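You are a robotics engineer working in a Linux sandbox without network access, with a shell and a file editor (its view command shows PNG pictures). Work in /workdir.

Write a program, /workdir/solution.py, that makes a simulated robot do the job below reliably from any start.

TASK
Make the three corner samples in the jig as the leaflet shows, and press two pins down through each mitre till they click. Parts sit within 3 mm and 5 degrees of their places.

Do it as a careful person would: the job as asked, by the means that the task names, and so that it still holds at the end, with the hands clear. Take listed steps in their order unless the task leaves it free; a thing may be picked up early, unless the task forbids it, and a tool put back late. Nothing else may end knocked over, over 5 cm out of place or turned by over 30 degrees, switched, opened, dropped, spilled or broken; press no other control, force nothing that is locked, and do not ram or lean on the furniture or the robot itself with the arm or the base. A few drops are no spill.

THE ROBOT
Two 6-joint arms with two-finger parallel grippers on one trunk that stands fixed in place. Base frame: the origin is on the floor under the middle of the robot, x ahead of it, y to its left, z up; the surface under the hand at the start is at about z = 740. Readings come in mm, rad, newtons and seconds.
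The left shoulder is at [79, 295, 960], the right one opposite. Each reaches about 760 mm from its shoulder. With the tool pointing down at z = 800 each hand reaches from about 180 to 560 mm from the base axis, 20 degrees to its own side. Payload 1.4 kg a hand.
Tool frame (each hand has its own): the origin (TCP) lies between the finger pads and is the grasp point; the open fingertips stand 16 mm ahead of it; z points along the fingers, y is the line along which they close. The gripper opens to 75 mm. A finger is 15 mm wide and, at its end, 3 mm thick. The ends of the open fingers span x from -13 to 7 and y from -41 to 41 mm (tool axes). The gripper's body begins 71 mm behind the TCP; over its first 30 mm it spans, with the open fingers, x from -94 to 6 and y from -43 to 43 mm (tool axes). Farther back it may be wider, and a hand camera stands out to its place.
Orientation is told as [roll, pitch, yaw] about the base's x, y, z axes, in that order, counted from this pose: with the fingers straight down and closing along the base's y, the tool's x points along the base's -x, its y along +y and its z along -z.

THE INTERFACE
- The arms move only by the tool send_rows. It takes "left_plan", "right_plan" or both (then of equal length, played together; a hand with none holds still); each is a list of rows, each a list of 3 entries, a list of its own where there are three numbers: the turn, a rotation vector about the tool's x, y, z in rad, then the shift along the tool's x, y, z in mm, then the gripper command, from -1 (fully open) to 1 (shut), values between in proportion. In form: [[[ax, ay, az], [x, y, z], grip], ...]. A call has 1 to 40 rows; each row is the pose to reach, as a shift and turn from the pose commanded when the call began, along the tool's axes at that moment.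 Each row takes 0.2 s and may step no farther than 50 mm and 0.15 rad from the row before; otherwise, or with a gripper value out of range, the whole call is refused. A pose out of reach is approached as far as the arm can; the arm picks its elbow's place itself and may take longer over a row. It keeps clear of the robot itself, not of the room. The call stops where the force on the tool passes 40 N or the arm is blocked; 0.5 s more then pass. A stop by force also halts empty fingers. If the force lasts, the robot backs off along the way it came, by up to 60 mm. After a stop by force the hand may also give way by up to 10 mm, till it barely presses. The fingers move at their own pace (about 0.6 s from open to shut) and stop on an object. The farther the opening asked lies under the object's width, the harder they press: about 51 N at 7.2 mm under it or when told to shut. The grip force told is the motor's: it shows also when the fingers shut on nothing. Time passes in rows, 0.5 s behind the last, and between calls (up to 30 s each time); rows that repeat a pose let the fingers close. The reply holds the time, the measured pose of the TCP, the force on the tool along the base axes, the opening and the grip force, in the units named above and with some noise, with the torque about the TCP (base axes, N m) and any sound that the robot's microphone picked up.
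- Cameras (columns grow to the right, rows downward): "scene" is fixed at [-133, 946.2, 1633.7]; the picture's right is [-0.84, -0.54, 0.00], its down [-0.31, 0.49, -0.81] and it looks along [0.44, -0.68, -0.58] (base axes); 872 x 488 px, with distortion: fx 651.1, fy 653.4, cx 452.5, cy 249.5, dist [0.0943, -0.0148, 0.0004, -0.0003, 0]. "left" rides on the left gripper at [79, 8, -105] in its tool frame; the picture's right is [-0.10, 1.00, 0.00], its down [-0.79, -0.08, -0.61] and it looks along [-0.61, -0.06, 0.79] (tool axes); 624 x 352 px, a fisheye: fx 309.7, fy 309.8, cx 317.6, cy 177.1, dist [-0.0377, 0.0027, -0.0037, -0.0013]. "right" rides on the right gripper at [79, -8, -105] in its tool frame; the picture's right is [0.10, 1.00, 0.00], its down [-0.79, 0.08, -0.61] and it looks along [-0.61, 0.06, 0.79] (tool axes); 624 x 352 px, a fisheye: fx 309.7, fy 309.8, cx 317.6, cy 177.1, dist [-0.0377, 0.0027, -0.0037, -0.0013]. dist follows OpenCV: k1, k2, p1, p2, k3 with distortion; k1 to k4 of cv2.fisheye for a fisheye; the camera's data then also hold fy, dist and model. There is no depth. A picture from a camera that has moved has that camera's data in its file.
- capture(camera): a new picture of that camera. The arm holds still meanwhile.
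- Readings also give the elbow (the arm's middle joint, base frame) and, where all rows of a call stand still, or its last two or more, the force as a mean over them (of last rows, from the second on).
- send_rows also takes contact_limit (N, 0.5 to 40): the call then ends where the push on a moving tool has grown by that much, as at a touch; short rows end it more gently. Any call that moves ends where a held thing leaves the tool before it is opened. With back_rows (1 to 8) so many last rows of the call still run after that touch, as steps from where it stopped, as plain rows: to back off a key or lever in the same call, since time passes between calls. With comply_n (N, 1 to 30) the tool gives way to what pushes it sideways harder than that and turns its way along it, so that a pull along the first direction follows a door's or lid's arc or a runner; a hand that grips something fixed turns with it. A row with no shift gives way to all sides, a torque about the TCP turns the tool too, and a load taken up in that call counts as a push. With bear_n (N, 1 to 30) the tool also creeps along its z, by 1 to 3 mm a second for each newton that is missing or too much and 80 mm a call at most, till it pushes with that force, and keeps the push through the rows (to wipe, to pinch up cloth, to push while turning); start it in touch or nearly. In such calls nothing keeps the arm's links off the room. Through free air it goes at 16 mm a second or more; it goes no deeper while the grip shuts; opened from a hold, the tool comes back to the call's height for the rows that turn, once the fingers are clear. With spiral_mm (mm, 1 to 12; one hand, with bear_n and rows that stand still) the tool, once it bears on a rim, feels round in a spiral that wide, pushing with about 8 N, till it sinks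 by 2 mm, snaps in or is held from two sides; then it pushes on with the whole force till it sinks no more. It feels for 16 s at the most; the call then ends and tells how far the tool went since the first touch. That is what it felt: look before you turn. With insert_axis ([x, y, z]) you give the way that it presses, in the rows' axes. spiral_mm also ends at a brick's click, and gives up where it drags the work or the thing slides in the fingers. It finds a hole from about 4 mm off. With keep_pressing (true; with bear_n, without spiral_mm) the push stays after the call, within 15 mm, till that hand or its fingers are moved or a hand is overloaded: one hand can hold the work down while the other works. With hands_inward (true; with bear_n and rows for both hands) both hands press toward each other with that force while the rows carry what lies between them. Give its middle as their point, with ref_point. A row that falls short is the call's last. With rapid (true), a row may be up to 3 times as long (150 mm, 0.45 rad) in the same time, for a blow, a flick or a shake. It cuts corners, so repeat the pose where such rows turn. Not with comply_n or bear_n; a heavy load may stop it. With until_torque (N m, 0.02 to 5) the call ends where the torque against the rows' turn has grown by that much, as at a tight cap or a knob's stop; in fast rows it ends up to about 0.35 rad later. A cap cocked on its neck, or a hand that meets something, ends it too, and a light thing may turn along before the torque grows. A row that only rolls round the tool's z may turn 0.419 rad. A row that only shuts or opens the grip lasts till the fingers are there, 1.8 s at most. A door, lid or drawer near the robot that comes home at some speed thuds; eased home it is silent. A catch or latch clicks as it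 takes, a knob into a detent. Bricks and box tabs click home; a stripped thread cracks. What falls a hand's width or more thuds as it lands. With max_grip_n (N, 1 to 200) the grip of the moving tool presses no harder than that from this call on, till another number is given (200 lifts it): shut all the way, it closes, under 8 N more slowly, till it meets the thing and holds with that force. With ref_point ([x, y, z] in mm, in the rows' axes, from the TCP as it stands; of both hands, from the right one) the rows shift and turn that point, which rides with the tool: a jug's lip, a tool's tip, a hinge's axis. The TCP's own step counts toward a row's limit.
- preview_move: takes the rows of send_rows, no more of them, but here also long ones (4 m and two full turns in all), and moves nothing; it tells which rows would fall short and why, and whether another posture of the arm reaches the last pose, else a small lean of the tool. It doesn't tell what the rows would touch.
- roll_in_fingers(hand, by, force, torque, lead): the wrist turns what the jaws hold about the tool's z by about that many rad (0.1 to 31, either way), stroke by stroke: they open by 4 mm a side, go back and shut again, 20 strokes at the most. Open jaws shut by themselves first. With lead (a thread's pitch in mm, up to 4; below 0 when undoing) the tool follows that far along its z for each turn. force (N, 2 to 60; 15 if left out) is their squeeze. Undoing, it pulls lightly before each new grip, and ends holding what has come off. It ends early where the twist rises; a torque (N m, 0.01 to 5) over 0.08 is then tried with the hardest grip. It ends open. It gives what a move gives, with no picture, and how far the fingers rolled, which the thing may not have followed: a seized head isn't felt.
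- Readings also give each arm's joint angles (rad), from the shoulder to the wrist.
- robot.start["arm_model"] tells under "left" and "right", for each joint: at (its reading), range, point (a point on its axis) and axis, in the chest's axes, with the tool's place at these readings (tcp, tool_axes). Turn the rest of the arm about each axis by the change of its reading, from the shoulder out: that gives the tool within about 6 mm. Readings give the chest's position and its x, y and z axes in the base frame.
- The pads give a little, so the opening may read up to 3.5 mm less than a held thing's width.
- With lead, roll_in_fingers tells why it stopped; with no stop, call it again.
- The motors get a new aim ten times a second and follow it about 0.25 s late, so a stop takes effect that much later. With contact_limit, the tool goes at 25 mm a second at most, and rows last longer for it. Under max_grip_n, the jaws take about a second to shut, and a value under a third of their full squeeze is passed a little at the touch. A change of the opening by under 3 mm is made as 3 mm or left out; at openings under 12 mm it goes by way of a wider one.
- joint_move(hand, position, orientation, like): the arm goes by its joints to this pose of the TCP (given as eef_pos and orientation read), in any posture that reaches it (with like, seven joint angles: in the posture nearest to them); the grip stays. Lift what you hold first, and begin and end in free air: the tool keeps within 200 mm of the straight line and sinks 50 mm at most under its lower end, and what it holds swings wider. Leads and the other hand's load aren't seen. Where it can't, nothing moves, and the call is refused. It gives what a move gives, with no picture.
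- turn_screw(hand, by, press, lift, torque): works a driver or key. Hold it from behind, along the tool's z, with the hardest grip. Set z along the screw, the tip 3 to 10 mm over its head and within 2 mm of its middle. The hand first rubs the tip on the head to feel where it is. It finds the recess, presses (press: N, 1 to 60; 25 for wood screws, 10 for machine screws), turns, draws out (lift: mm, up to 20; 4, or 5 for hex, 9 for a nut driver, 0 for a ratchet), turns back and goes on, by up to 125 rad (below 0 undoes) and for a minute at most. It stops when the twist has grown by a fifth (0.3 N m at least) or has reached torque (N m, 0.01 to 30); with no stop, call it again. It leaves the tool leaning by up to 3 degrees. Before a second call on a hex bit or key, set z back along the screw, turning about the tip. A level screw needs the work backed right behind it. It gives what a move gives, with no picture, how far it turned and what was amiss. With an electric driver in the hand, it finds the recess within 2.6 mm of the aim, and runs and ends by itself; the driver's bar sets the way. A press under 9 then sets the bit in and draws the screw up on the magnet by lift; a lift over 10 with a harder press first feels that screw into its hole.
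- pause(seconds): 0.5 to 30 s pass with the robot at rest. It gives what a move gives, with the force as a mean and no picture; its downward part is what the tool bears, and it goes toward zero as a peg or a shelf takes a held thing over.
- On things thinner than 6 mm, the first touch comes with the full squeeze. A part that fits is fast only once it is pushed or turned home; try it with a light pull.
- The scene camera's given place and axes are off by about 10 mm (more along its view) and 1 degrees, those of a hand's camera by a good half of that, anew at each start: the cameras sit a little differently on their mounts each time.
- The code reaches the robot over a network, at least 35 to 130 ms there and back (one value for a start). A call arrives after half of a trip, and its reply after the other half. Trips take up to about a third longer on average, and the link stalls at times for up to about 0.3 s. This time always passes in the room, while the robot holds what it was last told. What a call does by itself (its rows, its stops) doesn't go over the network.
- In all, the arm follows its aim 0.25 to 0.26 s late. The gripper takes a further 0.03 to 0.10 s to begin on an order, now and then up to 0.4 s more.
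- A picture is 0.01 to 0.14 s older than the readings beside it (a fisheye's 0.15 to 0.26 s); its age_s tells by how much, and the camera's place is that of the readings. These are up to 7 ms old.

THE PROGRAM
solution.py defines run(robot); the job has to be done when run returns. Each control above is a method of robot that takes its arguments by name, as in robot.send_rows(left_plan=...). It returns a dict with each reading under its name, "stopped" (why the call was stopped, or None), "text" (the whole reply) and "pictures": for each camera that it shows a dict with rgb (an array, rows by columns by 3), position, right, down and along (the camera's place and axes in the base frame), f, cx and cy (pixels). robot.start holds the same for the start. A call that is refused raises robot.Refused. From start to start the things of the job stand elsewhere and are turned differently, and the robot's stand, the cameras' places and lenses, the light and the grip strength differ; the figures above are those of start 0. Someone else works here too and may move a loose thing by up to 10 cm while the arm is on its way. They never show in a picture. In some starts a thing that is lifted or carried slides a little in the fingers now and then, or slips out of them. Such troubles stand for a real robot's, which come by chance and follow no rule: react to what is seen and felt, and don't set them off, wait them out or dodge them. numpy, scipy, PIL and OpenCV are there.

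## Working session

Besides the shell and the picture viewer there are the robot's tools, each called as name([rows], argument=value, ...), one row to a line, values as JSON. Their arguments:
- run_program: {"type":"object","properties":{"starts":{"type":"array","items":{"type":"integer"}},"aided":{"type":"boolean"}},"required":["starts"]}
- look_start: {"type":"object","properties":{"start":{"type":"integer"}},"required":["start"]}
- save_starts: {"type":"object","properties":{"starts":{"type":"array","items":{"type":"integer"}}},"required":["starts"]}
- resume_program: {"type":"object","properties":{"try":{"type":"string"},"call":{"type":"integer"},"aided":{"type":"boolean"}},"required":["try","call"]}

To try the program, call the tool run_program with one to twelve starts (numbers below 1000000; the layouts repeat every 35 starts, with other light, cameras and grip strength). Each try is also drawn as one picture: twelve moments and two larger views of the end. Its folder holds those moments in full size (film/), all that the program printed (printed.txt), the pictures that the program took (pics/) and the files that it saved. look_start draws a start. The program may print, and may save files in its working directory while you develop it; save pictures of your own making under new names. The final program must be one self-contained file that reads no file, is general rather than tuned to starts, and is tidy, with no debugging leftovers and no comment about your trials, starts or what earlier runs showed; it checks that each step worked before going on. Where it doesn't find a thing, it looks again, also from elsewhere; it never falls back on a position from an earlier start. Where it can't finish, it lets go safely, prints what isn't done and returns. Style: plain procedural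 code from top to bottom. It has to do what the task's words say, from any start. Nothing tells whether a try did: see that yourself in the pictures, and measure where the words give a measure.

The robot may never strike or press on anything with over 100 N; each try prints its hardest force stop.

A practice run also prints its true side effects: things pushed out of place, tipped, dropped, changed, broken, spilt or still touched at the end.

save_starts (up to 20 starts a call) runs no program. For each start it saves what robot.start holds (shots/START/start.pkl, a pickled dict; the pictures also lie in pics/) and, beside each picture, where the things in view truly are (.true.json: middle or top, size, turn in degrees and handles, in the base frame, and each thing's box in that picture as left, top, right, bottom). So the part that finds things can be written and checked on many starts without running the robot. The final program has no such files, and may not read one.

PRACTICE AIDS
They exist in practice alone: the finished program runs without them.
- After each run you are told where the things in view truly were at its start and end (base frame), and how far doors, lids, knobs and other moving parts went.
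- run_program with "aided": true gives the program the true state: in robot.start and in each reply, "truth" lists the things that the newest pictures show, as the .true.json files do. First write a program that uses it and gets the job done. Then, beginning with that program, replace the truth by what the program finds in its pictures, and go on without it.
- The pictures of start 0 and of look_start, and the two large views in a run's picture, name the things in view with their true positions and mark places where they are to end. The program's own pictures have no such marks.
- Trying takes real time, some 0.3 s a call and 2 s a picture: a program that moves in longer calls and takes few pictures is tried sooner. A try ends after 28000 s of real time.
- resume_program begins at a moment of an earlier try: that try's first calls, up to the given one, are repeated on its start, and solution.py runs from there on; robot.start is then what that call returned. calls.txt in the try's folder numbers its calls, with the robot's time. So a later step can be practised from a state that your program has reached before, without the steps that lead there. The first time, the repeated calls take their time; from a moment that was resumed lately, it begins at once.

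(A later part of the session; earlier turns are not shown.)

```bash
cd /workdir; cat src/e_plan.py
```

```text
# ---------------------------------------------------------------- keeping clear of things

def missing_legs():
    return [leg for leg in S['legs'] if leg['pose'] is None and all(S[hand]['holds'] is not leg for hand in HANDS)]


def solids_of(items):
    corners = np.vstack([apply(T, body['corners']) for body, T in items])
    return {'planes': np.vstack([body['planes'][:, np.arange(8) % body['planes'].shape[1]] @ inv(T) for body, T in items]),
            'low': corners.min(1), 'high': corners.max(1), 'frame': np.vstack([apply(T, body['frame']) for body, T in items])}


def obstacles(without=None):
    """All that stands in the room, in one set of solids."""
    items = [(S['board body'], EYE), (S['jig body'], S['jig']), (S['room body'], EYE), (S['leaflet body'], S['leaflet']),
             (S['shelf body'], inv(S['board']))]
    items += [(leg['body'], leg['pose']) for leg in S['legs'] if leg['pose'] is not None and leg is not without]
    items += [(S['pin body'], shift(top)) for top in S['pins'] if top is not None]
    return solids_of(items + [(S['unseen body'], EYE)] * S['seeking'])


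def clearance(world, items, far=10.0):
    """The least distance between the items and the world's solids, up to far."""
    least = far
    for body, T in items:
        points = apply(T, body['frame'])
        low, high = points.min(0) - far, points.max(0) + far
        near = ((world['high'] > low) & (world['low'] < high)).all(1)
        if near.any():
            others = world['frame'][world['frame'][:, 2] > low[2]]
            others = others[((others > low) & (others < high)).all(1)]
            least = min(least, depths(world['planes'][near], points).min(),
                        depths(body['planes'], apply(inv(T), others)).min(initial=far))
    return least


def hand_solids(T, gap):
    return hand_items(T, gap)[:2] + [(S['housing body'], T)]


def arm_clearance(world, hand, q):
    joints = apply(inv(S['board']), chain(hand, q)[1])
    return depths(world['planes'], np.vstack([np.linspace(joints[2], joints[3], 5), joints[4]])).min() - 50


def raised(hand, q, height):
    """Joint angles with the tool so much higher, and as much nearer as that takes."""
    T = forward(hand, q)
    inward = unit([60 - T[0, 3], 300 * SIDE[hand] - T[1, 3], 0])
    for pull in range(0, 200, 15):
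        higher = inverse(hand, shift(height * UP + pull * inward) @ T)
        if joint_margins(higher).min() > 0.02:
            return higher
    return q - [0, height / 450, 0, 0, 0, 0]


def route(hand, goal):
    """Joint angles from here to the goal, low but clear of all that is known. A held pin may point any way."""
    arm, world = S[hand], obstacles()

    def room(q):
        T = tool_at(hand, q)
        held = [(arm['holds']['body'], T @ arm['grasp'])] if arm['holds'] else [(S['pin fan body'], T)] * holds_pin(hand)
        return min(clearance(world, hand_solids(T, arm['gap']) + held, 30), arm_clearance(world, hand, q))

    ends = [(forward(hand, q)[:3, 3], room(q)) for q in (arm['q'], goal)]
    best = -np.inf, None
    for rise, fall in sorted(grid(*[[0, 40, 90, 160]] * 2).tolist(), key=sum):
        corners = [arm['q'], raised(hand, arm['q'], rise), raised(hand, goal, fall), goal]
        path = [q for a, b in zip(corners, corners[1:]) for q in between(hand, a, b, 22, 0.12)]
        spare = np.inf
        for q in path:
            place = forward(hand, q)[:3, 3]
            spare = min(spare, room(q) - min([28] + [0.7 * free - 1 + 0.12 * norm(place - end) for end, free in ends]))
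            if spare < min(best[0], 0):
                break
        if spare > best[0]:
            best = spare, path
        if spare >= 0:
            break
    return best[1]


# ---------------------------------------------------------------- choosing grasps

PAD = np.array([0.5, 0.0, 11.0])  # the point of the pads that is set on a leg
BACK_OFF = shift((0, 0, -45))
MOVE_COST = 3.0


def leg_grasps(kind):
    """Tool poses in a leg's frame, with the width that is gripped and a cost."""
    thick, wide, long = np.eye(3)[LEG_AXES[kind]]
    spots = [(thick, wide, w * wide + a * long, 17.8, 0.15 * (w > 5) + (a / 70) ** 2)
             for w in (10, 2) for a in range(-40, 31, 10) if a < 26 + w]
    spots += [(wide, thick, t * thick + a * long, 29.8, 0.3 + (a / 70) ** 2) for t in (-2, 2) for a in (-35, -20, -5, 10)]
    corners = S['leg body'][kind, 'red']['corners'].reshape(-1, 3)
    grasps = []
    for closing, other, spot, width, cost in spots:
        for angle in np.radians(np.arange(0, 360, 10)):
            z = np.cos(angle) * long + np.sin(angle) * other
            if ((corners - spot) @ z).min() > -56:
                for y in (closing, -closing):
                    R = np.column_stack([np.cross(y, z), y, z])
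                    grasps.append((pose(R, spot - R @ PAD), width, cost))
    return dict(zip(('pose', 'width', 'cost'), map(np.array, zip(*grasps))))


def posture_cost(q):
    """Grows as the arm stretches out, the wrist rolls aside or a joint nears its stop."""
    tight = np.maximum(0.35 - joint_margins(q), 0) / 0.25
    return (tight ** 2).sum(-1) + np.maximum(1.15 - q[..., 2], 0) ** 2 * 1.5 + 0.4 * (q[..., 4] - np.pi / 2) ** 2


def tools_at(place, grasps):
    """The tool's poses for grasps of a leg at a place; a skew turns each about its pads."""
    T = place['pose'] @ grasps
    pads = T[..., :3, :3] @ PAD + T[..., :3, 3]
    T[..., :3, :3] = place.get('skew', np.eye(3)) @ T[..., :3, :3]
    T[..., :3, 3] = pads - T[..., :3, :3] @ PAD
    return T


def rough_costs(place, grasps):
    """For each hand and grasp at a place: a cost by lean and posture, endless where it clearly cannot be had."""
    T = tools_at(place, grasps['pose'])
    costs = np.full((2, len(T)), np.inf, np.float32)
    lowest = (T[:, 2, :3] @ S['housing body']['corners'][:, :8].reshape(-1, 3).T).min(1) + T[:, 2, 3]
    tips = T[:, 2, 3] + 16 * T[:, 2, 2] - 6 * np.abs(T[:, 2, 0]) - np.abs(T[:, 2, 1]) * (grasps['width'] / 2 + 5)
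    usable = np.nonzero((T[:, 2, 2] < 0.05) & (np.abs(T[:, 2, 1]) < 0.8) & (np.minimum(lowest, tips) > place['floor']))[0]
    lean = np.arccos(np.clip(-T[usable, 2, 2], -1, 1))
    for k, hand in enumerate(HANDS):
        q = inverse(hand, S[hand]['stand'] @ T[usable])
        cost = place['cost'] + grasps['cost'][usable] + 0.7 * lean ** 2 + posture_cost(q) + 0.25
        costs[k, usable] = np.where(joint_margins(q).min(1) > -0.05, cost, np.inf)
    return costs.ravel()


def has_failed(T):
    """Tells whether the job has already gone wrong with the tool at about this pose."""
    return any(norm(offset(T, other) / np.repeat([6, 0.12], 3)) < 1 for other in S['failed'])


def true_cost(world, place, hand, T, width, least=1.0):
    """What posture and nearness to things add at this tool pose; endless if the tool cannot come, grip and go."""
    way = [joints_for(hand, shift(step) @ T) for step in place['way']] + [joints_for(hand, T @ BACK_OFF)]
    q = joints_for(hand, T)
    if q is None or any(other is None for other in way) or arm_clearance(world, hand, q) < 0:
        return np.inf
    opening = width + place['spread']
    poses = [(T @ shift((0, 0, -back)), opening) for back in (0, 15, 30, 45)] + [(T, width)]
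    free = 10.0
    for tool, gap in poses + [(shift(step) @ T, width) for step in place['way']]:
        free = min(free, clearance(world, hand_solids(tool, gap)))
        if free < least:
            return np.inf
    posture = max(map(posture_cost, way + [q])) - posture_cost(inverse(hand, S[hand]['stand'] @ T))
    return posture + (max(7 - free, 0) / 5) ** 2 + 2 * has_failed(T)


def seat_places(leg):
    """Ways to leave a leg in its seat. An upright slides down the rest of its pocket by itself. Where the arm is too
    short to hold a lying leg level, that is set askew on the near edge of its channel and tipped in."""
    if leg['kind'] == 'upright':
        return [{'pose': shift(lift * UP) @ seat(leg), 'cost': 0.05 * (lift - 20), 'spread': 9, 'floor': POCKET_RIM,
                 'way': [(0, 3, 52 - lift), (-40, 8, 58 - lift)], 'seat': True} for lift in (20, 26, 31)]
    places = []
    for tilt, extra in grid(np.radians([0, 3, 5.5, 8, 11, 14, 17, 20, 24, 28]), [0, 2]):
        x = -min(12 * tilt, 1.7) * (tilt > 0.06)
        lift = extra if x == 0 else min(5 - 1.04 * x, 40 * tilt) + extra / 2
        places.append({'pose': seat(leg) @ pose(rot_y(-tilt), (x, 0, lift)), 'spread': 9, 'tilt': tilt, 'floor': CHANNEL_RIM,
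                       'cost': 12 * tilt + 70 * max(tilt - 0.15, 0) + 0.2 * extra, 'seat': True,
                       'way': [(0, 1.5, 21 - lift), (-30, 1.5, 27 - lift)]})
    return places


def start_place(leg):
    lift = 50 if leg['kind'] == 'upright' and norm((leg['pose'] - seat(leg))[:2, 3]) < 10 else 25
    return {'pose': leg['pose'], 'cost': 0.0, 'spread': 14, 'floor': -9, 'way': [(0, 0, lift)]}


def odd_start(leg, world, itself, hand, seed, width, change):
    """A start with the seed grasp changed by: two shifts and a turn between the pads, two skews and a spread.

    Its room tells by how many mm the hand can come, grip and go, counting nearness to a joint's stop as a lack of it.
    """
    grasp = seed @ shift((change[0], 0, change[1])) @ turned_about(PAD, (0, change[2], 0))
    skew = (leg['pose'] @ grasp)[:3, :3] @ (change[3], 0, change[4])
    place = dict(start_place(leg), skew=rot_vec(skew), spread=change[5], hand=hand, grasp=grasp, width=width)
    T, (t, w, a) = tools_at(place, grasp), apply(grasp, PAD)[LEG_AXES[leg['kind']]]
    x, _, z = apply(inv(T) @ leg['pose'], grid([-0.5], [-15], np.arange(-48, 19, 2))[:, LEG_AXES[leg['kind']]]).T
    on_lip = np.min([16 - z, 6.5 - x, 0.76 * x + 0.65 * (16 - z) + 4.5], 0).max()
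    on_lip -= 5.5 if grasp[0, 2] > 0.2 else 1  # a pad that comes from the front has to get well past the bevel
    inside = min(a + 44, 30 + w - a, 12 - w, w + 2) if width < 20 else min(a + 44, 14 - a, 5 - abs(t), on_lip)
    way = np.array([joints_toward(hand, tool) for tool in (T, T @ BACK_OFF, shift(place['way'][0]) @ T)])
    room = min(3, 40 * joint_margins(way).min() - 1.6, arm_clearance(world, hand, way[0]) + 10, 3 + 2 * inside, 3 + 40 * (0.6 - norm(skew)))
    for back in (0, 12, 26, 45):
        solids = hand_solids(T @ shift((0, 0, -back)), width + place['spread'])
        room = min(room, clearance(world, solids, 3), clearance(itself, solids, 5) - 2)
    room = min(room, clearance(world, hand_solids(shift(place['way'][0]) @ T, width), 3))
    room -= 5 * has_failed(T)
    return dict(place, room=room, cost=2 + 10 * skew @ skew + 2 * (3 - room) + posture_cost(way[0]))


def odd_starts(leg, world, attempt):
    """Starts for a leg that no ordinary grasp reaches. Jaws that come askew straighten it as they shut."""
    grasps, itself, random = S['grasps'][leg['kind']], solids_of([(leg['body'], leg['pose'])]), np.random.default_rng(attempt)
    seeds = []
    for skew in np.vstack([(0, 0), random.uniform(-0.5, 0.5, (60, 2))]):
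        turns = Rotation.from_rotvec((leg['pose'] @ grasps['pose'])[:, :3, :3] @ (skew[0], 0, skew[1])).as_matrix()
        costs = rough_costs(dict(start_place(leg), skew=turns, floor=-14), grasps)
        for column in np.nonzero(np.isfinite(costs))[0]:
            seeds.append((costs[column] + 8 * skew @ skew + random.exponential(4), *divmod(column, len(turns)), skew))
    brood = []
    for _, k, g, skew in sorted(seeds, key=lambda seed: seed[0])[:400]:
        seed, change = (HANDS[k], grasps['pose'][g], grasps['width'][g]), np.r_[0, 0, 0, skew, 10 + 25 * norm(skew)]
        brood.append((odd_start(leg, world, itself, *seed, change), seed, change))
    starts = []
    for start, seed, change in sorted(brood, key=lambda member: member[0]['cost'])[:6]:
        for spread in np.geomspace(1, 0.2, 120):
            changed = change + spread * random.normal(size=6) * [3, 3, 0.08, 0.08, 0.08, 4] * (random.random(6) < 0.5)
            other = odd_start(leg, world, itself, *seed, changed)
            if other['cost'] < start['cost']:
                start, change = other, changed
        starts.append(start)
    note('  odd', len(seeds), [(s['hand'][0], s['width'], round(s['room'], 1), round(norm(vec_of(s['skew'])), 2), round(s['spread'])) for s in starts])
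    return [start for start in starts if start['room'] > -0.5 - 0.4 * attempt]


def resting_places(leg, world, R):
    """Free places on the board where the leg can be set down to be gripped anew: on its square end, or as it lies."""
    standing = np.eye(3) if leg['kind'] == 'upright' else rot_x(np.pi / 2)
    up = max([way * np.eye(3)[k] for k in LEG_AXES[leg['kind']][:2] for way in (1, -1)], key=lambda side: R[2] @ side)
    level = rot_vec(unit(np.cross(R @ up, UP)) * np.arccos(np.clip(R[2] @ up, -1, 1))) @ R
    places = []
    for R in [standing] + [level] * int(R[2] @ up > 0.5):
        height = -(leg['body']['frame'] @ R[2]).min()
        for x, y in np.vstack([grid([-120], np.arange(-240, 241, 60)), grid([-30, 50], [-245, 240])]):
            for yaw in np.radians(np.arange(0, 360, 30)):
                T = pose(rot_z(yaw) @ R, (x, y, height))
                if clearance(world, [(leg['body'], shift((0, 0, 8)) @ T)], 8) > 7:
                    places.append({'pose': T, 'cost': 0.0, 'spread': 14, 'floor': 0, 'way': [(0, 0, 25)]})
    return places


def cheapest_moves(costs, starts, goals):
    """The cheapest chain of (place, grasp, next place) from the first rows of costs to the next ones, by way of the rest."""
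    ahead = np.full(len(costs), np.inf, np.float32)
    ahead[starts:starts + goals] = 0
    layers = []
    for _ in range(1 if len(costs) == starts + goals else 4):
        carry = costs + ahead[:, None]
        total = costs + carry.min(0) + MOVE_COST
        layers.append((carry, total))
        ahead = total.min(1)
        first = ahead[:starts].copy()
        ahead[:starts], ahead[starts:starts + goals] = np.inf, 0
        if first.min() < MOVE_COST * (len(layers) + 1) + 2:
            break
    place, moves = first.argmin(), []
    for carry, total in layers[::-1]:
        if not starts <= place < starts + goals:
            grasp = total[place].argmin()
            moves.append((place, grasp, carry[:, grasp].argmin()))
            place = moves[-1][2]
    return first.min(), moves


def plan_from(leg, world, starts, rests):
    """The first of the cheapest moves from one of the starts to the seat, by way of the rests. None if none get there."""
    seats, odd = seat_places(leg), [start for start in starts if 'grasp' in start]
    grasps = S['grasps'][leg['kind']]
    grasps = {'pose': np.array([start['grasp'] for start in odd] + list(grasps['pose'])),
              'width': np.r_[[start['width'] for start in odd], grasps['width']], 'cost': np.r_[[0] * len(odd), grasps['cost']]}
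    places, count = starts + seats + rests, len(grasps['cost'])
    costs = np.array([rough_costs(place, grasps) for place in places])
    for k, start in enumerate(odd):
        costs[k] = np.where(np.arange(2 * count) == HANDS.index(start['hand']) * count + k, start['cost'], np.inf)
    columns = np.nonzero(np.isfinite(costs).sum(0) > 1)[0]
    costs, checked = costs[:, columns], set()
    while len(columns):
        total, moves = cheapest_moves(costs, len(starts), len(seats))
        unchecked = {(place, column) for a, column, b in moves for place in (a, b) if place >= len(odd)} - checked
        if total == np.inf:
            break
        if not unchecked:
            k, g = divmod(columns[moves[0][1]], count)
            return {'hand': HANDS[k], 'grasp': grasps['pose'][g], 'width': grasps['width'][g], 'from': places[moves[0][0]],
                    'to': places[moves[0][2]], 'cost': total, 'moves': len(moves)}
        for place, column in unchecked:
            k, g = divmod(columns[column], count)
            T = tools_at(places[place], grasps['pose'][g])
            costs[place, column] += true_cost(world, places[place], HANDS[k], T, grasps['width'][g]) - 0.25
        checked |= unchecked
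    return None


def plan_move(leg):
    """The next move that brings the leg toward its seat: hand, grasp, width, from where and to where. None if none does."""
    world = obstacles(leg)
    move = plan_from(leg, world, [start_place(leg)], [])
    if move and move['cost'] < 2 * MOVE_COST + 2.5:
        return move
    rests = resting_places(leg, world, leg['pose'][:3, :3])
    move = plan_from(leg, world, [start_place(leg)], rests)
    for attempt in range(4):
        starts = [] if move else odd_starts(leg, world, attempt)
        move = plan_from(leg, world, starts, rests) if starts else move
    return move


def destination(hand, wanted):
    """The wanted place if the leg, as it now sits in the fingers, can be put there; else the best other one, if any."""
    arm, leg, world = S[hand], S[hand]['holds'], obstacles()
    grasp = {'pose': inv(arm['grasp'])[None], 'width': np.array([arm['width']]), 'cost': np.zeros(1)}

    def cost(place):
        return true_cost(world, place, hand, place['pose'] @ grasp['pose'][0], arm['width'], -1.5)

    if wanted and cost(wanted) < np.inf:
        return wanted
    note('  other destination')
    places = seat_places(leg) * bool(wanted and 'seat' in wanted)
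    places += [dict(place, cost=20.0) for place in resting_places(leg, world, (tool_now(hand) @ arm['grasp'])[:3, :3])]
    rough = [rough_costs(place, grasp)[HANDS.index(hand)] for place in places]
    return next((places[k] for k in np.argsort(rough) if rough[k] < np.inf and cost(places[k]) < np.inf), None)


# ---------------------------------------------------------------- getting about

def travel(hand, q):
    """Goes to joint angles on a way that is clear of things. After a stop, the arm first regains its bearings."""
    arm = S[hand]
    if arm['stopped']:
        follow(hand, between(hand, arm['q'], raised(hand, arm['q'], 60), 20))
        rest(hand)
    went = follow(hand, route(hand, q))
    rest(hand)
    return went


def move_to(hand, T):
    q = joints_for(hand, T)
    return q is not None and travel(hand, q)


def slide_to(hand, T, step=10.0):
    path = line(hand, T, step)
    return path is not None and follow(hand, path)


def rise(hand):
    """Takes the hand up over the highest leg, while one is sought and might stand anywhere."""
    low = 150 - tool_now(hand)[2, 3]
    if low > 15 and S['seeking']:
        follow(hand, between(hand, S[hand]['q'], raised(hand, S[hand]['q'], low), 20))


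def parked(hand):
    return inverse(hand, tool_pose((250, 430 * SIDE[hand], 1020), 0.5 * SIDE[hand]))


def park(hand):
    if np.abs(parked(hand) - S[hand]['q']).max() > 0.1:
        rise(hand)
        travel(hand, parked(hand))
```

```bash
cd /workdir; ./lg 050_start456 190 | sed -n 168,235p
```

```text
pin ('black', 1) ('left', array([0.5 , -0.39, -0.39])) t 1102 
 take 60.0 gap 2.6 [2.01 0.91 11.68]
 head 185 -0.75 0.74
 ready True False [2.86 -0. 10.6 ] [5.8 0.12 35.38] lean 0.38 room 6.9 | err [3.4 -1.9 -0.2] t20 est t2
 swing 186 lie 0.12 first 0.10 last 0.50 | true [-101. 61. 22.] t23 d [8.5 -1.8 -14.1] along 14.1 est t0
 swung 189 | true [-76. 60. 16.] t30 d [3.7 -0.6 -1.5] along 1.2 est t5
 head 190 -0.25 0.43
 head 191 -0.75 0.37
 ready True True [3.05 -0. 11.01] [19.54 1.03 29.79] lean 0.04 room 6.4 | err [0.7 -0.2 -2. ] t58 est t41
 aimed 2 194 [-0.07 -0.03] | 
 feel 195 [0.78 -0.27 4.98] | err [1.1 0.2 -1. ] t18 est t3
 feel 196 [-0. -0.01 2.21] | err [1.3 -0.6 -0.8] t18 est t3
 feel 197 [-0.41 0.17 -1.12] | err [2. -0.5 -1.1] t19 est t3
 feel 198 [-0.35 0.17 -1.16] | err [1.1 -0.5 -1.2] t19 est t3
 head 200 0.25 0.45
 head 201 -0.25 0.38
 ready True False [3.57 -0. 9.88] [19.32 1.73 29.16] lean 0.05 room 7.0 | err [0.9 0.1 -1.4] t58 est t39
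 hole 202 [0.42 0.24] 0.02 [0. 0.]
 hole 203 [0.83 -0.01] 0.15 [0.64 -0.01]
 hole 204 [-0.12 -0.07] 0.08 [0.59 -0.03]
 aimed 2 204 [0.3 -0.09] | [-0.4 -1. 29. ] t20
 held [-0.42 0.17 0. ] | err [0.9 0.2 0.1] t20 est t3
 dip 205 [-0.49 0.18 -0.91] [-0.6 0.3 1.3] | [-1.4 -1. 24. ] t21
 dip 206 [-0.3 0.16 -0.96] [-2.7 1.5 1. ] | [-1.4 -1. 24. ] t21
 head 208 0.25 0.43
 head 209 -0.25 0.43
 ready True False [4.48 -0. 8.84] [17.69 1.86 29.94] lean 0.05 room 7.6 | err [1.4 0.2 -1.2] t59 est t32
 hole 210 [-0.07 0.18] 0.25 [0.54 0.12]
 hole 211 [0.21 -0.15] 0.18 [0.71 -0.01]
 aimed 1 211 [0.22 0.01] | [-0.4 -1. 31. ] t27
 held [-0.24 0.11 0. ] | err [1.6 0.2 -0.7] t27 est t2
 dip 212 [-0.48 0.22 -1.55] [-2.4 0.6 2. ] | [-1.4 0. 24. ] t29
 dip 213 [-0.42 0.22 -1.57] [-1.1 1. 1.6] | [-1.4 0. 24. ] t29
 sink 0 [0.09 -1.12 23.1 ] [2.5 -0.6 1.8] | [-0.4 -1. 24. ] t30
 sink 1 [0.08 -0.95 23.16] [-0.3 0.1 1.7] | [-0.4 0. 24. ] t29
 sink 2 [0.17 -0.89 23.08] [-2.6 0. 2.7] | [-0.4 0. 24. ] t30
 sink 3 [0.27 -0.67 23.12] [0.9 -1.1 1.3] | [-0.4 0. 24. ] t29
 head 220 -0.5 0.42
 ready True True [5.02 -0. 8.48] [9.2 0.06 33.12] lean 0.33 room 7.8 | err [5.2 -2.6 -2.3] t53 est t1
 swing 221 lie 0.17 first 0.20 last 0.50 | true [-104. 60. 23.] t50 d [8.2 0.6 -20.2] along 20.5 est t2
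 swung 224 | true [-76. 59. 16.] t43 d [3.6 -0.1 -1.9] along 1.8 est t2
 head 225 -1.25 0.28
 ready True True [4.96 -0. 7.77] [12.36 0.29 31.65] lean 0.13 room 8.6 | err [5. -1.9 -3.1] t63 est t9
 aimed 3 229 [-0.32 0.21] | 
 feel 230 [-1.13 0.5 0.04] | err [5.2 -2.3 -2. ] t49 est t5
 feel 231 [-2.12 0.99 -4.78] | err [5.3 -1.8 -1.8] t50 est t5
 feel 232 [-3.18 1.51 -10.33] | err [5.4 -2.4 -2.4] t51 est t4
 lift 4 [4.73 -3.13 31.05]
 head 234 0.25 1.32
 head 235 -2.0 1.29
 ready False False [6.39 -0. 7.88] [-7.63 3.36 28.3 ] lean 1.11 room 7.6 | err [13.6 -4. -3.9] t78 est t29
 swing 236 lie -0.60 first -0.00 last 0.50 | true [-104. 59. 27.] t71 d [16.5 3.5 -23.5] along 28.9 est t35
 swung 240 | true [-74. 60. 17.] t43 d [1.6 0.1 -2.1] along 2.0 est t4
 head 241 -1.75 0.35
 ready True True [6.07 -0. 6.68] [11.78 0.55 31.01] lean 0.27 room 8.8 | err [4.7 -1.6 -2.6] t63 est t5
 aimed 1 243 [0.31 0.09] | 
 feel 244 [0.09 -0.22 2.4 ] | err [4.6 -2.3 -1. ] t44 est t14
 feel 245 [-0.62 0.12 -2.13] | err [5. -2.1 -0.5] t45 est t14
 feel 246 [-1.23 0.46 -6.98] | err [4.5 -1.8 -0.3] t45 est t13
 feel 247 [-2.42 1.06 -12.34] | err [4.4 -2.2 -0.6] t46 est t12
 lift 4 [4.42 -2.83 22.84]
 head 249 -0.25 0.32
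 head 250 -1.75 1.28
 ready False False [7.37 -0. 6.71] [-7.56 2.56 26.6 ] lean 1.15 room 8.2 | err [12.9 -4.4 -2.9] t78 est t30
 LAY DOWN [7.37 -0. 6.71] [-7.56 2.56 26.6 ]
 PIN LOST [-10.24 57.49 30.12] 
 seek 45 253 0.82 [-2.37 53.19 1.79] [-0.91 0.41 -0.05] | true [-14. 58. 1.] t87 d [0.2 0.3 0.2] along -0.1 est t87
 refit 255 0.84 [-2.47 53.18 1.88] [-0.91 0.41 -0.05] 0.5 0.59 0.11 | true [-14. 58. 1.] t87 d [0.1 0.3 0.2] along -0.0 est t87
```

```bash
cd /workdir; cat src/h_pins.py
```

```text
# ---------------------------------------------------------------- seeing the pins

def summit(scores):
    """The place of the highest score, to a fraction of a cell, and that score."""
    i, j = np.array(np.unravel_index(scores[1:-1, 1:-1].argmax(), np.array(scores.shape) - 2)) + 1
    trios = scores[i - 1:i + 2, j], scores[i, j - 1:j + 2]
    return np.array([i, j]) + [np.clip((a - c) / min(a - 2 * b + c, -1e-6) / 2, -0.5, 0.5) for a, b, c in trios], scores[i, j]


def tip_scores(picture, centre, along):
    """How well a thin bar that runs along a direction ends at each half pixel about centre."""
    v, u = np.meshgrid(np.arange(-24, 24.1, 0.5), np.arange(-18, 18.1, 0.5), indexing='ij')
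    uv = centre + v[..., None] * along + u[..., None] * [along[1], -along[0]]
    patch = sample(picture['soft'], uv)
    stands_out = norm((patch - median_filter(patch, (1, 23, 1))) @ (np.eye(3) * 2 - 1 / 3))
    material = cast(seen_from(picture['pose'], world_items()) + picture['own'], pixel_rays(picture, uv.reshape(-1, 2)))[2]
    seen = cv2.erode((material == MATERIAL['blue']).reshape(u.shape).astype(np.uint8), np.ones((5, 13), np.uint8)) * 1.0
    v, u = np.meshgrid(np.arange(-9, 9.1, 0.5), np.arange(-4.5, 4.6, 0.5), indexing='ij')
    bar, flanks = np.exp(-(u / 1.5) ** 2), (np.abs(u) > 2.4) * 1.0
    end, shaft, beyond, beside = [correlate(stands_out * seen, w) / (correlate(seen, w) + 0.1 * w.sum()) for w in (
        bar * (v < 0) * (v > -3.1), bar * (v < 0), bar * (v > 0) * (v < 3.1), flanks * (v < 3))]
    scores = np.minimum(end, 1.3 * shaft) - beyond + 0.5 * (np.minimum(shaft, 1.3 * end) - 2 * beside)
    return (scores * cv2.erode(seen, np.ones((9, 1), np.uint8)))[20:-20, 18:-18]


def take_clue(pin, end, normals, point):
    """Takes in that an end of a held pin lies on planes through a point. The longer a normal, the surer its plane."""
    def misfit(ends):
        return np.r_[pin['clues'] @ np.r_[ends, -1], 10 * (norm(ends[3:] - ends[:3]) - PIN_LENGTH)]

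    pin['clues'] = np.vstack([pin['clues'], np.c_[normals * (end == 'head'), normals * (end == 'tip'), normals @ point]])
    pin['head'], pin['tip'] = least_squares(misfit, np.r_[pin['head'], pin['tip']]).x.reshape(2, 3)


def doubt_pin(pin, along, head, tip):
    """From now on a held pin's place is known only this well: along it, and across it at its head and at its tip."""
    shank, pin['clues'] = unit(pin['tip'] - pin['head']), np.zeros((0, 7))
    axes = np.array([shank, np.cross(shank, (0, 1, 0)), (0, 1, 0)])
    take_clue(pin, 'head', axes / [[along], [head], [0.05]], pin['head'])
    take_clue(pin, 'tip', axes[1:] / tip, pin['tip'])
    pin['shifted'] = along > 1


def across_sight(hand, point):
    """Two directions square to the camera's line of sight to a point of the tool, the first one along the pads."""
    ray = unit(point - S[hand]['mount'][:3, 3])
    down = unit(np.cross((0, 1, 0), ray))
    return np.array([down, np.cross(ray, down)])


def see_head(hand, pin, picture):
    """Measures the held pin's head, where it ends the sliver of the board's blue that shows between the fingers."""
    def blue_at(points):
        return sample(picture['soft'], project(picture, apply(view, points))) @ (-1, 0, 1)

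    view = inv(S[hand]['mount'])
    slit = pin['head'] + np.arange(-12, 7.1, 0.25)[:, None] * across_sight(hand, pin['head'])[0]
    blue = blue_at(slit[:, None] + grid([0], np.arange(-1, 1.1, 0.25), [0])).mean(1)
    blue /= max(np.median(blue_at(grid([-2, 0, 2, 4], [-6, -4, 4, 6], [28.0, 32.0]))), 10)
    behind = cast(seen_from(picture['pose'], world_items()), unit(apply(view, slit)))[2] == MATERIAL['blue']
    drop = np.convolve(blue, np.sign(np.arange(-6, 7)) / 6, 'same') * (np.convolve(behind, np.ones(17), 'same') == 17)
    note('    head', DEV['n'], drop.argmax() / 4 - 12, '%.2f' % drop.max())
    if drop.max() > 0.15:
        rim = slit[drop.argmax()]
        down = across_sight(hand, rim)[:1]
        take_clue(pin, 'head', down / 0.25, rim + 2 * down[0] * norm(np.cross(down[0], unit(pin['tip'] - pin['head']))))


def see_tip(hand, pin, picture):
    """Measures the held pin's tip against the blue of the board. Tells whether it was seen."""
    view, shank = inv(S[hand]['mount']), unit(pin['tip'] - pin['head'])
    end = apply(view, pin['tip'] - shank)  # the very point is too thin to show
    centre = project(picture, end)
    along = unit(centre - project(picture, apply(view, pin['head'])))
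    place, score = summit(tip_scores(picture, centre, along))
    note('    tip', DEV['n'], place / 2 - [14, 9], '%.0f' % score)
    if score > 16:
        pixel = centre + (place / 2 - [14, 9]) @ [along, [along[1], -along[0]]]
        tip = apply(inv(view), pixel_rays(picture, pixel[None])[0] * norm(end)) + shank
        take_clue(pin, 'tip', across_sight(hand, tip) / 0.2, tip)
    return score > 16


def see_hole(picture, name, pin):
    """Measures a hole in a sample's top, unless the hand or the pin hides it."""
    view, hole = inv(picture['pose']), S['holes'][name]
    shank = project(picture, apply(view @ picture['tool'], np.linspace(pin['head'], pin['tip'], 20)))
    hidden = cast(picture['own'], unit(apply(view, hole + grid([-2.5, 2.5], [-2.5, 2.5], [0]))))[1].max() >= 0
    if hidden or norm(shank - project(picture, apply(view, hole))).min() < 6.5:
        return
    patch = sample(picture['soft'], project(picture, apply(view, hole + grid(*[np.arange(-4, 4.1, 0.25)] * 2, [0]))))
    odd = (norm(patch - np.median(patch, 0)) / norm(np.median(patch, 0))).reshape(33, 33)
    place, strength = summit((cv2.GaussianBlur(odd, (0, 0), 2.5) - cv2.GaussianBlur(odd, (0, 0), 7))[8:-8, 8:-8])
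    if strength > 0.06 and np.abs(place - 8).max() < 7.4:
        S['holes'][name] = hole + np.r_[place * 0.25 - 2, 0] * min(strength / 0.2, 0.85)
    note('    hole', DEV['n'], place * 0.25 - 2, '%.2f' % strength, (S['holes'][name] - [JIG_X, STATION_Y[name[0]] + HOLES_Y[name[1]], 0])[:2])


# ---------------------------------------------------------------- handling the pins

HEAD_IN_HAND = np.array([1.5, 0.0, 11.5])
SHOULDER = np.eye(6)[1]
BENT_ELBOW = 0.6  # a straighter elbow comes to rest too far off its aim for fine work
PIN_SEARCH = [(0, 0), (0, 0), (-0.6, 0), (0.9, 0), (0, 1), (0, -1), (0, 0), (-1.6, 0), (-0.9, 1), (-0.9, -1), (1, 1), (1, -1),
              (1.8, 0), (0, 0), (0, 0), (0, 0)]
PRESS_SEARCH = [-1.2, -2.2, -0.2, -1.2, -3.2, 0.8, -1.7, -0.7, -2.7, 1.8]
PIN_PATIENCE = 1500  # seconds
CORRIDOR_X = -16.0  # midway between the strip and the jig
INSPECT_X = -118.0  # in front of the strip, where the pin mirrors the table and not the board


def pin_yaw(world, hand, head, pitch, heights):
    """The least cost, and its yaw, for a pitched tool that has a pin's head at these heights over a place."""
    towards, best = head - apply(inv(S['board']), (60, 300 * SIDE[hand], 0)), (np.inf, 0.0)
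    for turn in (0, 0.3, -0.3, 0.6, -0.6, 1.0, -1.0):
        yaw = np.arctan2(towards[1], towards[0]) + turn
        T = tool_pose(head, yaw, pitch) @ shift(-HEAD_IN_HAND)
        way = [joints_for(hand, shift(height * UP) @ T) for height in heights]
        if any(q is None for q in way):
            continue
        cost = 0.3 * turn ** 2 + 0.3 * yaw ** 2 + max(posture_cost(q) + 20 * max(BENT_ELBOW + 0.3 - q[2], 0) ** 2 for q in way)
        if cost < best[0] and clearance(world, hand_solids(shift(min(heights) * UP) @ T, 12)) > 0.5:
            best = cost, yaw
    return best


def plan_pin(k, name):
    """The hand and its pitch for a pin and a hole, with its yaw at each of them. None if no hand reaches both."""
    world, least, plan = obstacles(), np.inf, None
    for pitch in np.arange(0, 1.01, 0.1):
        lean_cost = 4 * pitch ** 2 + 20 * max(pitch - 0.6, 0) ** 2
        for hand in HANDS if lean_cost < least else ():
            cost, yaw = pin_yaw(world, hand, S['holes'][name] + PIN_LENGTH * UP, pitch, (-14, 16))
            pick_cost, pick_yaw = pin_yaw(world, hand, S['pins'][k], pitch, (0, 30))
            if lean_cost + cost + 0.4 * pick_cost < least:
                least, plan = lean_cost + cost + 0.4 * pick_cost, (hand, pitch, pick_yaw, yaw)
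    return plan


def holds_pin(hand):
    return bool(1.0 < S[hand]['gap'] < 5)


def take_pin(hand, top, yaw, pitch, tries):
    """Draws up a standing pin by its head, gripping so much lower at each try. Gives it in the tool's frame, or None."""
    T = tool_pose(top, yaw, pitch) @ shift(-HEAD_IN_HAND)
    for lower in tries:
        S[hand]['opening'] = 14.0
        move_to(hand, shift(30 * UP) @ T)
        look(hand)
        slide_to(hand, T)
        for _ in range(2):
            settle(hand, shift(-lower * UP) @ T, HEAD_IN_HAND, (0.8, 0.8, 0.02), 6)
            tool = look(hand)['tool']
        head, tip = apply(inv(tool), [top, top - PIN_LENGTH * UP]) * [1, 0, 1]
        set_gap(hand, 0.0)
        if not holds_pin(hand):
            set_gap(hand, 14.0)
        slide_to(hand, shift(22 * UP) @ T, 5)
        note('  take', top[1].round(), 'gap', S[hand]['gap'], apply(inv(tool), top))
        if holds_pin(hand):
            pin = {'head': head, 'tip': tip}
            doubt_pin(pin, 0.4, 0.8, 1.4)
            return pin
    return None


def inspect_pin(hand, pin, y, yaw):
    """Holds the pin before the board's blue and measures both its ends. Tells whether its tip showed."""
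    middle, world = (pin['head'] + pin['tip']) / 2, obstacles()
    for pitch, aside in ((0.15, 30), (0, 0), (-0.12, 60), (0.3, 70), (-0.25, 20)):
        R = tool_pose(UP, yaw, pitch)[:3, :3]
        ray = R @ unit(middle - S[hand]['mount'][:3, 3])
        T = pose(R, (INSPECT_X, y + aside * SIDE[hand], 0) - 60 * ray) @ shift(-middle)
        if holds_pin(hand) and clearance(world, hand_solids(T, 3), 14) == 14 and move_to(hand, T):
            picture = look(hand)
            see_head(hand, pin, picture)
            if holds_pin(hand) and see_tip(hand, pin, picture):
                return True
    return False


def head_room(pin, R):
    """How high the held pin's head stays over the fingertips, with the tool turned to R."""
    return ((pin['head'] - grid([-5.9, 6.5], [0], [16.5])) @ R[2]).max()


def upright_turn(hand, pin, name, yaw, pitch):
    """The tool's turn that stands the held pin upright over its hole, as nearly as the arm allows."""
    x, y, z = unit(pin['tip'] - pin['head'])
    for part in (1, 0.7, 0.35, 0):
        roll = np.clip(y, -0.05, 0.05) - np.arcsin(y)
        R = rot_z(yaw) @ rot_x(part * roll) @ rot_y(-pitch - part * np.clip(np.arctan2(x, z) - pitch, -0.35, 0.35)) @ DOWN
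        way = [joints_for(hand, pose(R, S['holes'][name] + height * UP) @ shift(-pin['head'])) for height in (7, 41)]
        if all(q is not None and q[2] > BENT_ELBOW for q in way):
            break
    return R


def shoulder_fall(hand, point):
    """The way that a point of the tool rises with the shoulder, for each mm of height, and the mm that it sinks per rad."""
    rate = board_jacobian(hand, point)[:3, 1]
    return rate / rate[2], -rate[2]


def aim_over(hand, point, R, target):
    """Holds a point of the tool where the shoulder alone will bring it down on a place, which target tells from each
    picture. Gives its height over that place, or None."""
    for attempt in range(10):
        picture = look(hand)
        goal, place, slope = target(picture), apply(picture['tool'], point), shoulder_fall(hand, point)[0]
        if goal is None:
            break
        miss = goal + 4.5 * slope - place
        across = (miss - slope * miss[2])[:2]
        if norm(across) < 0.4 + 0.08 * attempt and abs(miss[2]) < 2.5:
            note('   aimed', attempt, DEV['n'], across, pin_truth(DEV['hole']))
            return place[2] - goal[2]
        settle(hand, pose(R, apply(tool_now(hand), point) + miss) @ shift(-point), point, (0.35, 1.8, 0.06), 5, slope)
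        rest(hand)
    note('   aimed X', DEV['n'], [0, 0])
    return None


def dip(hand, point, depth):
    """Lowers a point of the tool softly, by the shoulder alone."""
    start = S[hand]['q'] + friction_lead(hand, SHOULDER)
    parts = np.linspace(0, depth, int(depth / 1.5) + 2)
    send(hand, [start + SHOULDER * part / shoulder_fall(hand, point)[1] for part in parts])


def seen_over(hand, point, name):
    """Where a point of the pushing tool is seen, counted from a hole."""
    return apply(look(hand, True)['tool'], point) - S['holes'][name]


def land(hand, point, name, height):
    """Lowers a point of the tool from a height over a hole till it rests or is well in.
    Gives where it is seen after the first dip and after the last."""
    places = []
    for _ in range(3):
        dip(hand, point, 4 + np.clip(height, 0, 9))
        places.append(seen_over(hand, point, name))
        note('   dip', DEV['n'], places[-1], S[hand]['force'], pin_truth(name))
        before, height = height, places[-1][2]
        if height < -4 or height > before - 0.8:
            break
    return places[0], places[-1]


def lift_pin(hand, pin, on_top):
    """Lifts the held pin off a sample. The deeper it has been led, the more it may have shifted in the fingers;
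    if it has rested on the sample's top, that tells how far its tip stands out."""
    tool = look(hand, True)['tool']
    depth = SAMPLE_TOP - apply(tool, pin['tip'])[2]
    doubt_pin(pin, *np.minimum(np.array([0.3, 0.7, 1.5]) + abs(depth) * np.array([0.5, 0.3, 1.5]), (4, 2.5, 12)))
    if on_top or abs(depth) < 1.3:
        take_clue(pin, 'tip', tool[2:3, :3] / 0.35, pin['tip'] + depth * tool[2, :3])
        pin['shifted'] = False
    ease(hand)
    free = shift((max(depth, 0) + 12) * UP) @ tool_now(hand)
    for pull in (0, 4, 8, 12):
        if tool_now(hand)[2, 3] < free[2, 3] - 4:
            follow(hand, between(hand, S[hand]['q'], joints_toward(hand, free), 3), leading(hand, pin['head'], pull * UP))
            note('   lift', pull, (tool_now(hand) - free)[:3, 3]) if pull else None


def feel_tip(hand, pin, name, R):
    """Sets the held pin's tip softly on the flat of a sample's top, beside the holes."""
    spot, height = np.array([JIG_X, STATION_Y[name[0]] + 24, SAMPLE_TOP + 2]), np.inf
    move_to(hand, pose(R, spot + 16 * UP) @ shift(-pin['tip']))
    aim_over(hand, pin['tip'], R, lambda picture: spot)
    for _ in range(8):
        dip(hand, pin['tip'], 4.5)
        before, height = height, seen_over(hand, pin['tip'], name)[2]
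        note('   feel', DEV['n'], apply(DEV['T'], pin['tip']) - spot + 2 * UP, held_truth(pin))
        if height < -7 or before - height < 0.8 and height < 4:
            break
    lift_pin(hand, pin, True)


def sink_pin(hand, pin, name, R):
    """Leads the pin on lightly. Where it catches, it is swayed ever wider and pushed ever harder by turns.
    Tells whether it went halfway down."""
    T, height = pose(R, S['holes'][name]) @ shift(-pin['head']), seen_over(hand, pin['head'], name)[2]
    halfway = max(13.5, head_room(pin, R) + 2)
    for turn in range(24):
        if height < halfway or height > 20.5 and turn > 3 or not holds_pin(hand):
            break
        radius, force = min(0.3 + 0.4 * turn, 6.5), 1 if height > 20.5 else 2.5
        if turn % 2 and turn > 2 and height < 19:
            radius, force = 0, min(3.5 + 0.6 * turn, 12)
        circle = [rot_z(1.9 * (turn + part)) @ (radius, 0, height - 2) for part in (0.5, 1)]
        follow(hand, [joints_toward(hand, shift(place) @ T) for place in circle], leading(hand, pin['head'], -force * UP))
        height = seen_over(hand, pin['head'], name)[2]
        note('   sink', turn, apply(DEV['T'], pin['head']) - S['holes'][name], S[hand]['force'], pin_truth(name))
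    return height < halfway


def pin_is_guided(hand, pin, name, R):
    """Urges the held pin to both sides. One in its hole holds the hand there; one that has folded aside lets it go."""
    ease(hand)
    height = max(seen_over(hand, pin['head'], name)[2], head_room(pin, R) + 3)
    T, places = pose(R, S['holes'][name] + height * UP) @ shift(-pin['head']), []
    for aside in (5, -5):
        follow(hand, [joints_toward(hand, shift(0.5 * UP) @ T @ shift((0, aside, 0)))] * 2)
        places.append(seen_over(hand, pin['head'], name))
    note('   guided %.1f' % norm((places[0] - places[1])[:2]), places[1], pin_truth(name))
    settle(hand, T, pin['head'], (0.6, 2, 0.05), 4)
    return norm((places[0] - places[1])[:2]) < 5.5 and norm((places[0] + places[1])[:2] / 2) < 3.5


def push_down(hand, point, name, lowest, most):
    """Pushes harder and harder with a point of the tool, till it clicks or is as low as it can get. Gives its height."""
    arm, lead, start = S[hand], leading(hand, point, -UP), tool_now(hand)
    q, top = joints_toward(hand, shift(-2 * UP) @ start), apply(start, point)[2] - SAMPLE_TOP
    for force in range(4, most + 1, 4):
        went = send(hand, between(hand, arm['aim'], q + lead * force, 6) + [q + lead * force])
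        height = seen_over(hand, point, name)[2]
        note('   push', force, apply(DEV['T'], point) - S['holes'][name], arm['force'], arm['gap'], pin_truth(name), extra())
        if S['clicked'] or height < lowest or not went:
            break
    if went:
        send(hand, between(hand, arm['aim'], joints_toward(hand, shift((height - top) * UP) @ start), 20))
    ease(hand)
    return height


def enter_hole(hand, pin, name, R, aside):
    """Brings the held pin down its hole as far as the fingers let it, and gives its head's height then.
    If it doesn't get there, it is lifted out again, and the next aim allows for how it has drifted."""
    def target(picture):
        see_hole(picture, name, pin)
        return S['holes'][name] + aside - S['drift'] if holds_pin(hand) else None

    move_to(hand, pose(R, S['holes'][name] + 16 * UP) @ shift(-pin['tip']))
    height = aim_over(hand, pin['tip'], R, target)
    if height is None:
        slide_to(hand, shift(10 * UP) @ tool_now(hand), 3)
        return None
    note('   held', aside - S['drift'], held_truth(pin))
    first, last = land(hand, pin['tip'], name, height)
    if last[2] > -1.3:
        S['drift'] = np.clip(S['drift'] + 0.35 * (first - aside), -1.5, 1.5) * (1, 1, 0)
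    elif sink_pin(hand, pin, name, R) and pin_is_guided(hand, pin, name, R):
        least = head_room(pin, R)
        height = push_down(hand, pin['head'], name, least + 0.8, 20)
        if height < max(least + 2.6, 9.3) or not holds_pin(hand):
            return max(height, least if holds_pin(hand) else 14)
    lift_pin(hand, pin, False)
    return None


def press_pin(hand, name, height, R, aside):
    """Presses a pin that stands so high with the lowest edge of the shut fingertips, if that comes down over its head."""
    edge = np.array([np.clip(0.3 - 16 * R[2, 0], 0, 6), 0, 16])
    slide_to(hand, pose(R, S['holes'][name] + (height + 12) * UP) @ shift(-edge))
    set_gap(hand, 0.0)
    rest(hand)
    above = aim_over(hand, edge, R, lambda picture: S['holes'][name] + aside + height * UP)
    for _ in range(3 if above is not None else 0):
        dip(hand, edge, above + 2.5)
        place = seen_over(hand, edge, name)
        note('   dip', DEV['n'], place, S[hand]['force'], pin_truth(name))
        before, above = above, place[2] - height
        if above < 1 or before - above < 0.6:
            if norm((place - aside)[:2]) < 2.7:
                push_down(hand, edge, name, 0.6, 24)
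            break
    ease(hand)


def drive_pin(hand, name, height, yaw, pitch):
    """Lets go of a pin that stands so high in its hole, and presses it home. Tells whether it clicked."""
    note('   after', DEV['n'], height, pin_truth(name))
    set_gap(hand, 12.0)
    for aside in PRESS_SEARCH:
        slide_to(hand, shift(8 * UP) @ tool_now(hand))
        if S['clicked']:
            break
        press_pin(hand, name, height, tool_pose(UP, yaw, pitch)[:3, :3], rot_z(yaw) @ (aside, 0, 0))
        note('   pressed', DEV['n'], S['clicked'], pin_truth(name))
    slide_to(hand, shift(14 * UP) @ tool_now(hand))
    return S['clicked']


def lay_down_pin(hand, pin, y, yaw, pitch):
    """Lets go of a pin just over the board."""
    note('  LAY DOWN', pin['head'], pin['tip'])
    R = tool_pose(UP, yaw, pitch)[:3, :3]
    T = pose(R, (CORRIDOR_X, y, max((R @ (pin['head'] - pin['tip']))[2], head_room(pin, R)) + 1)) @ shift(-pin['head'])
    move_to(hand, shift(25 * UP) @ T)
    slide_to(hand, T)
    set_gap(hand, 14.0)
    slide_to(hand, shift(20 * UP) @ tool_now(hand))
```

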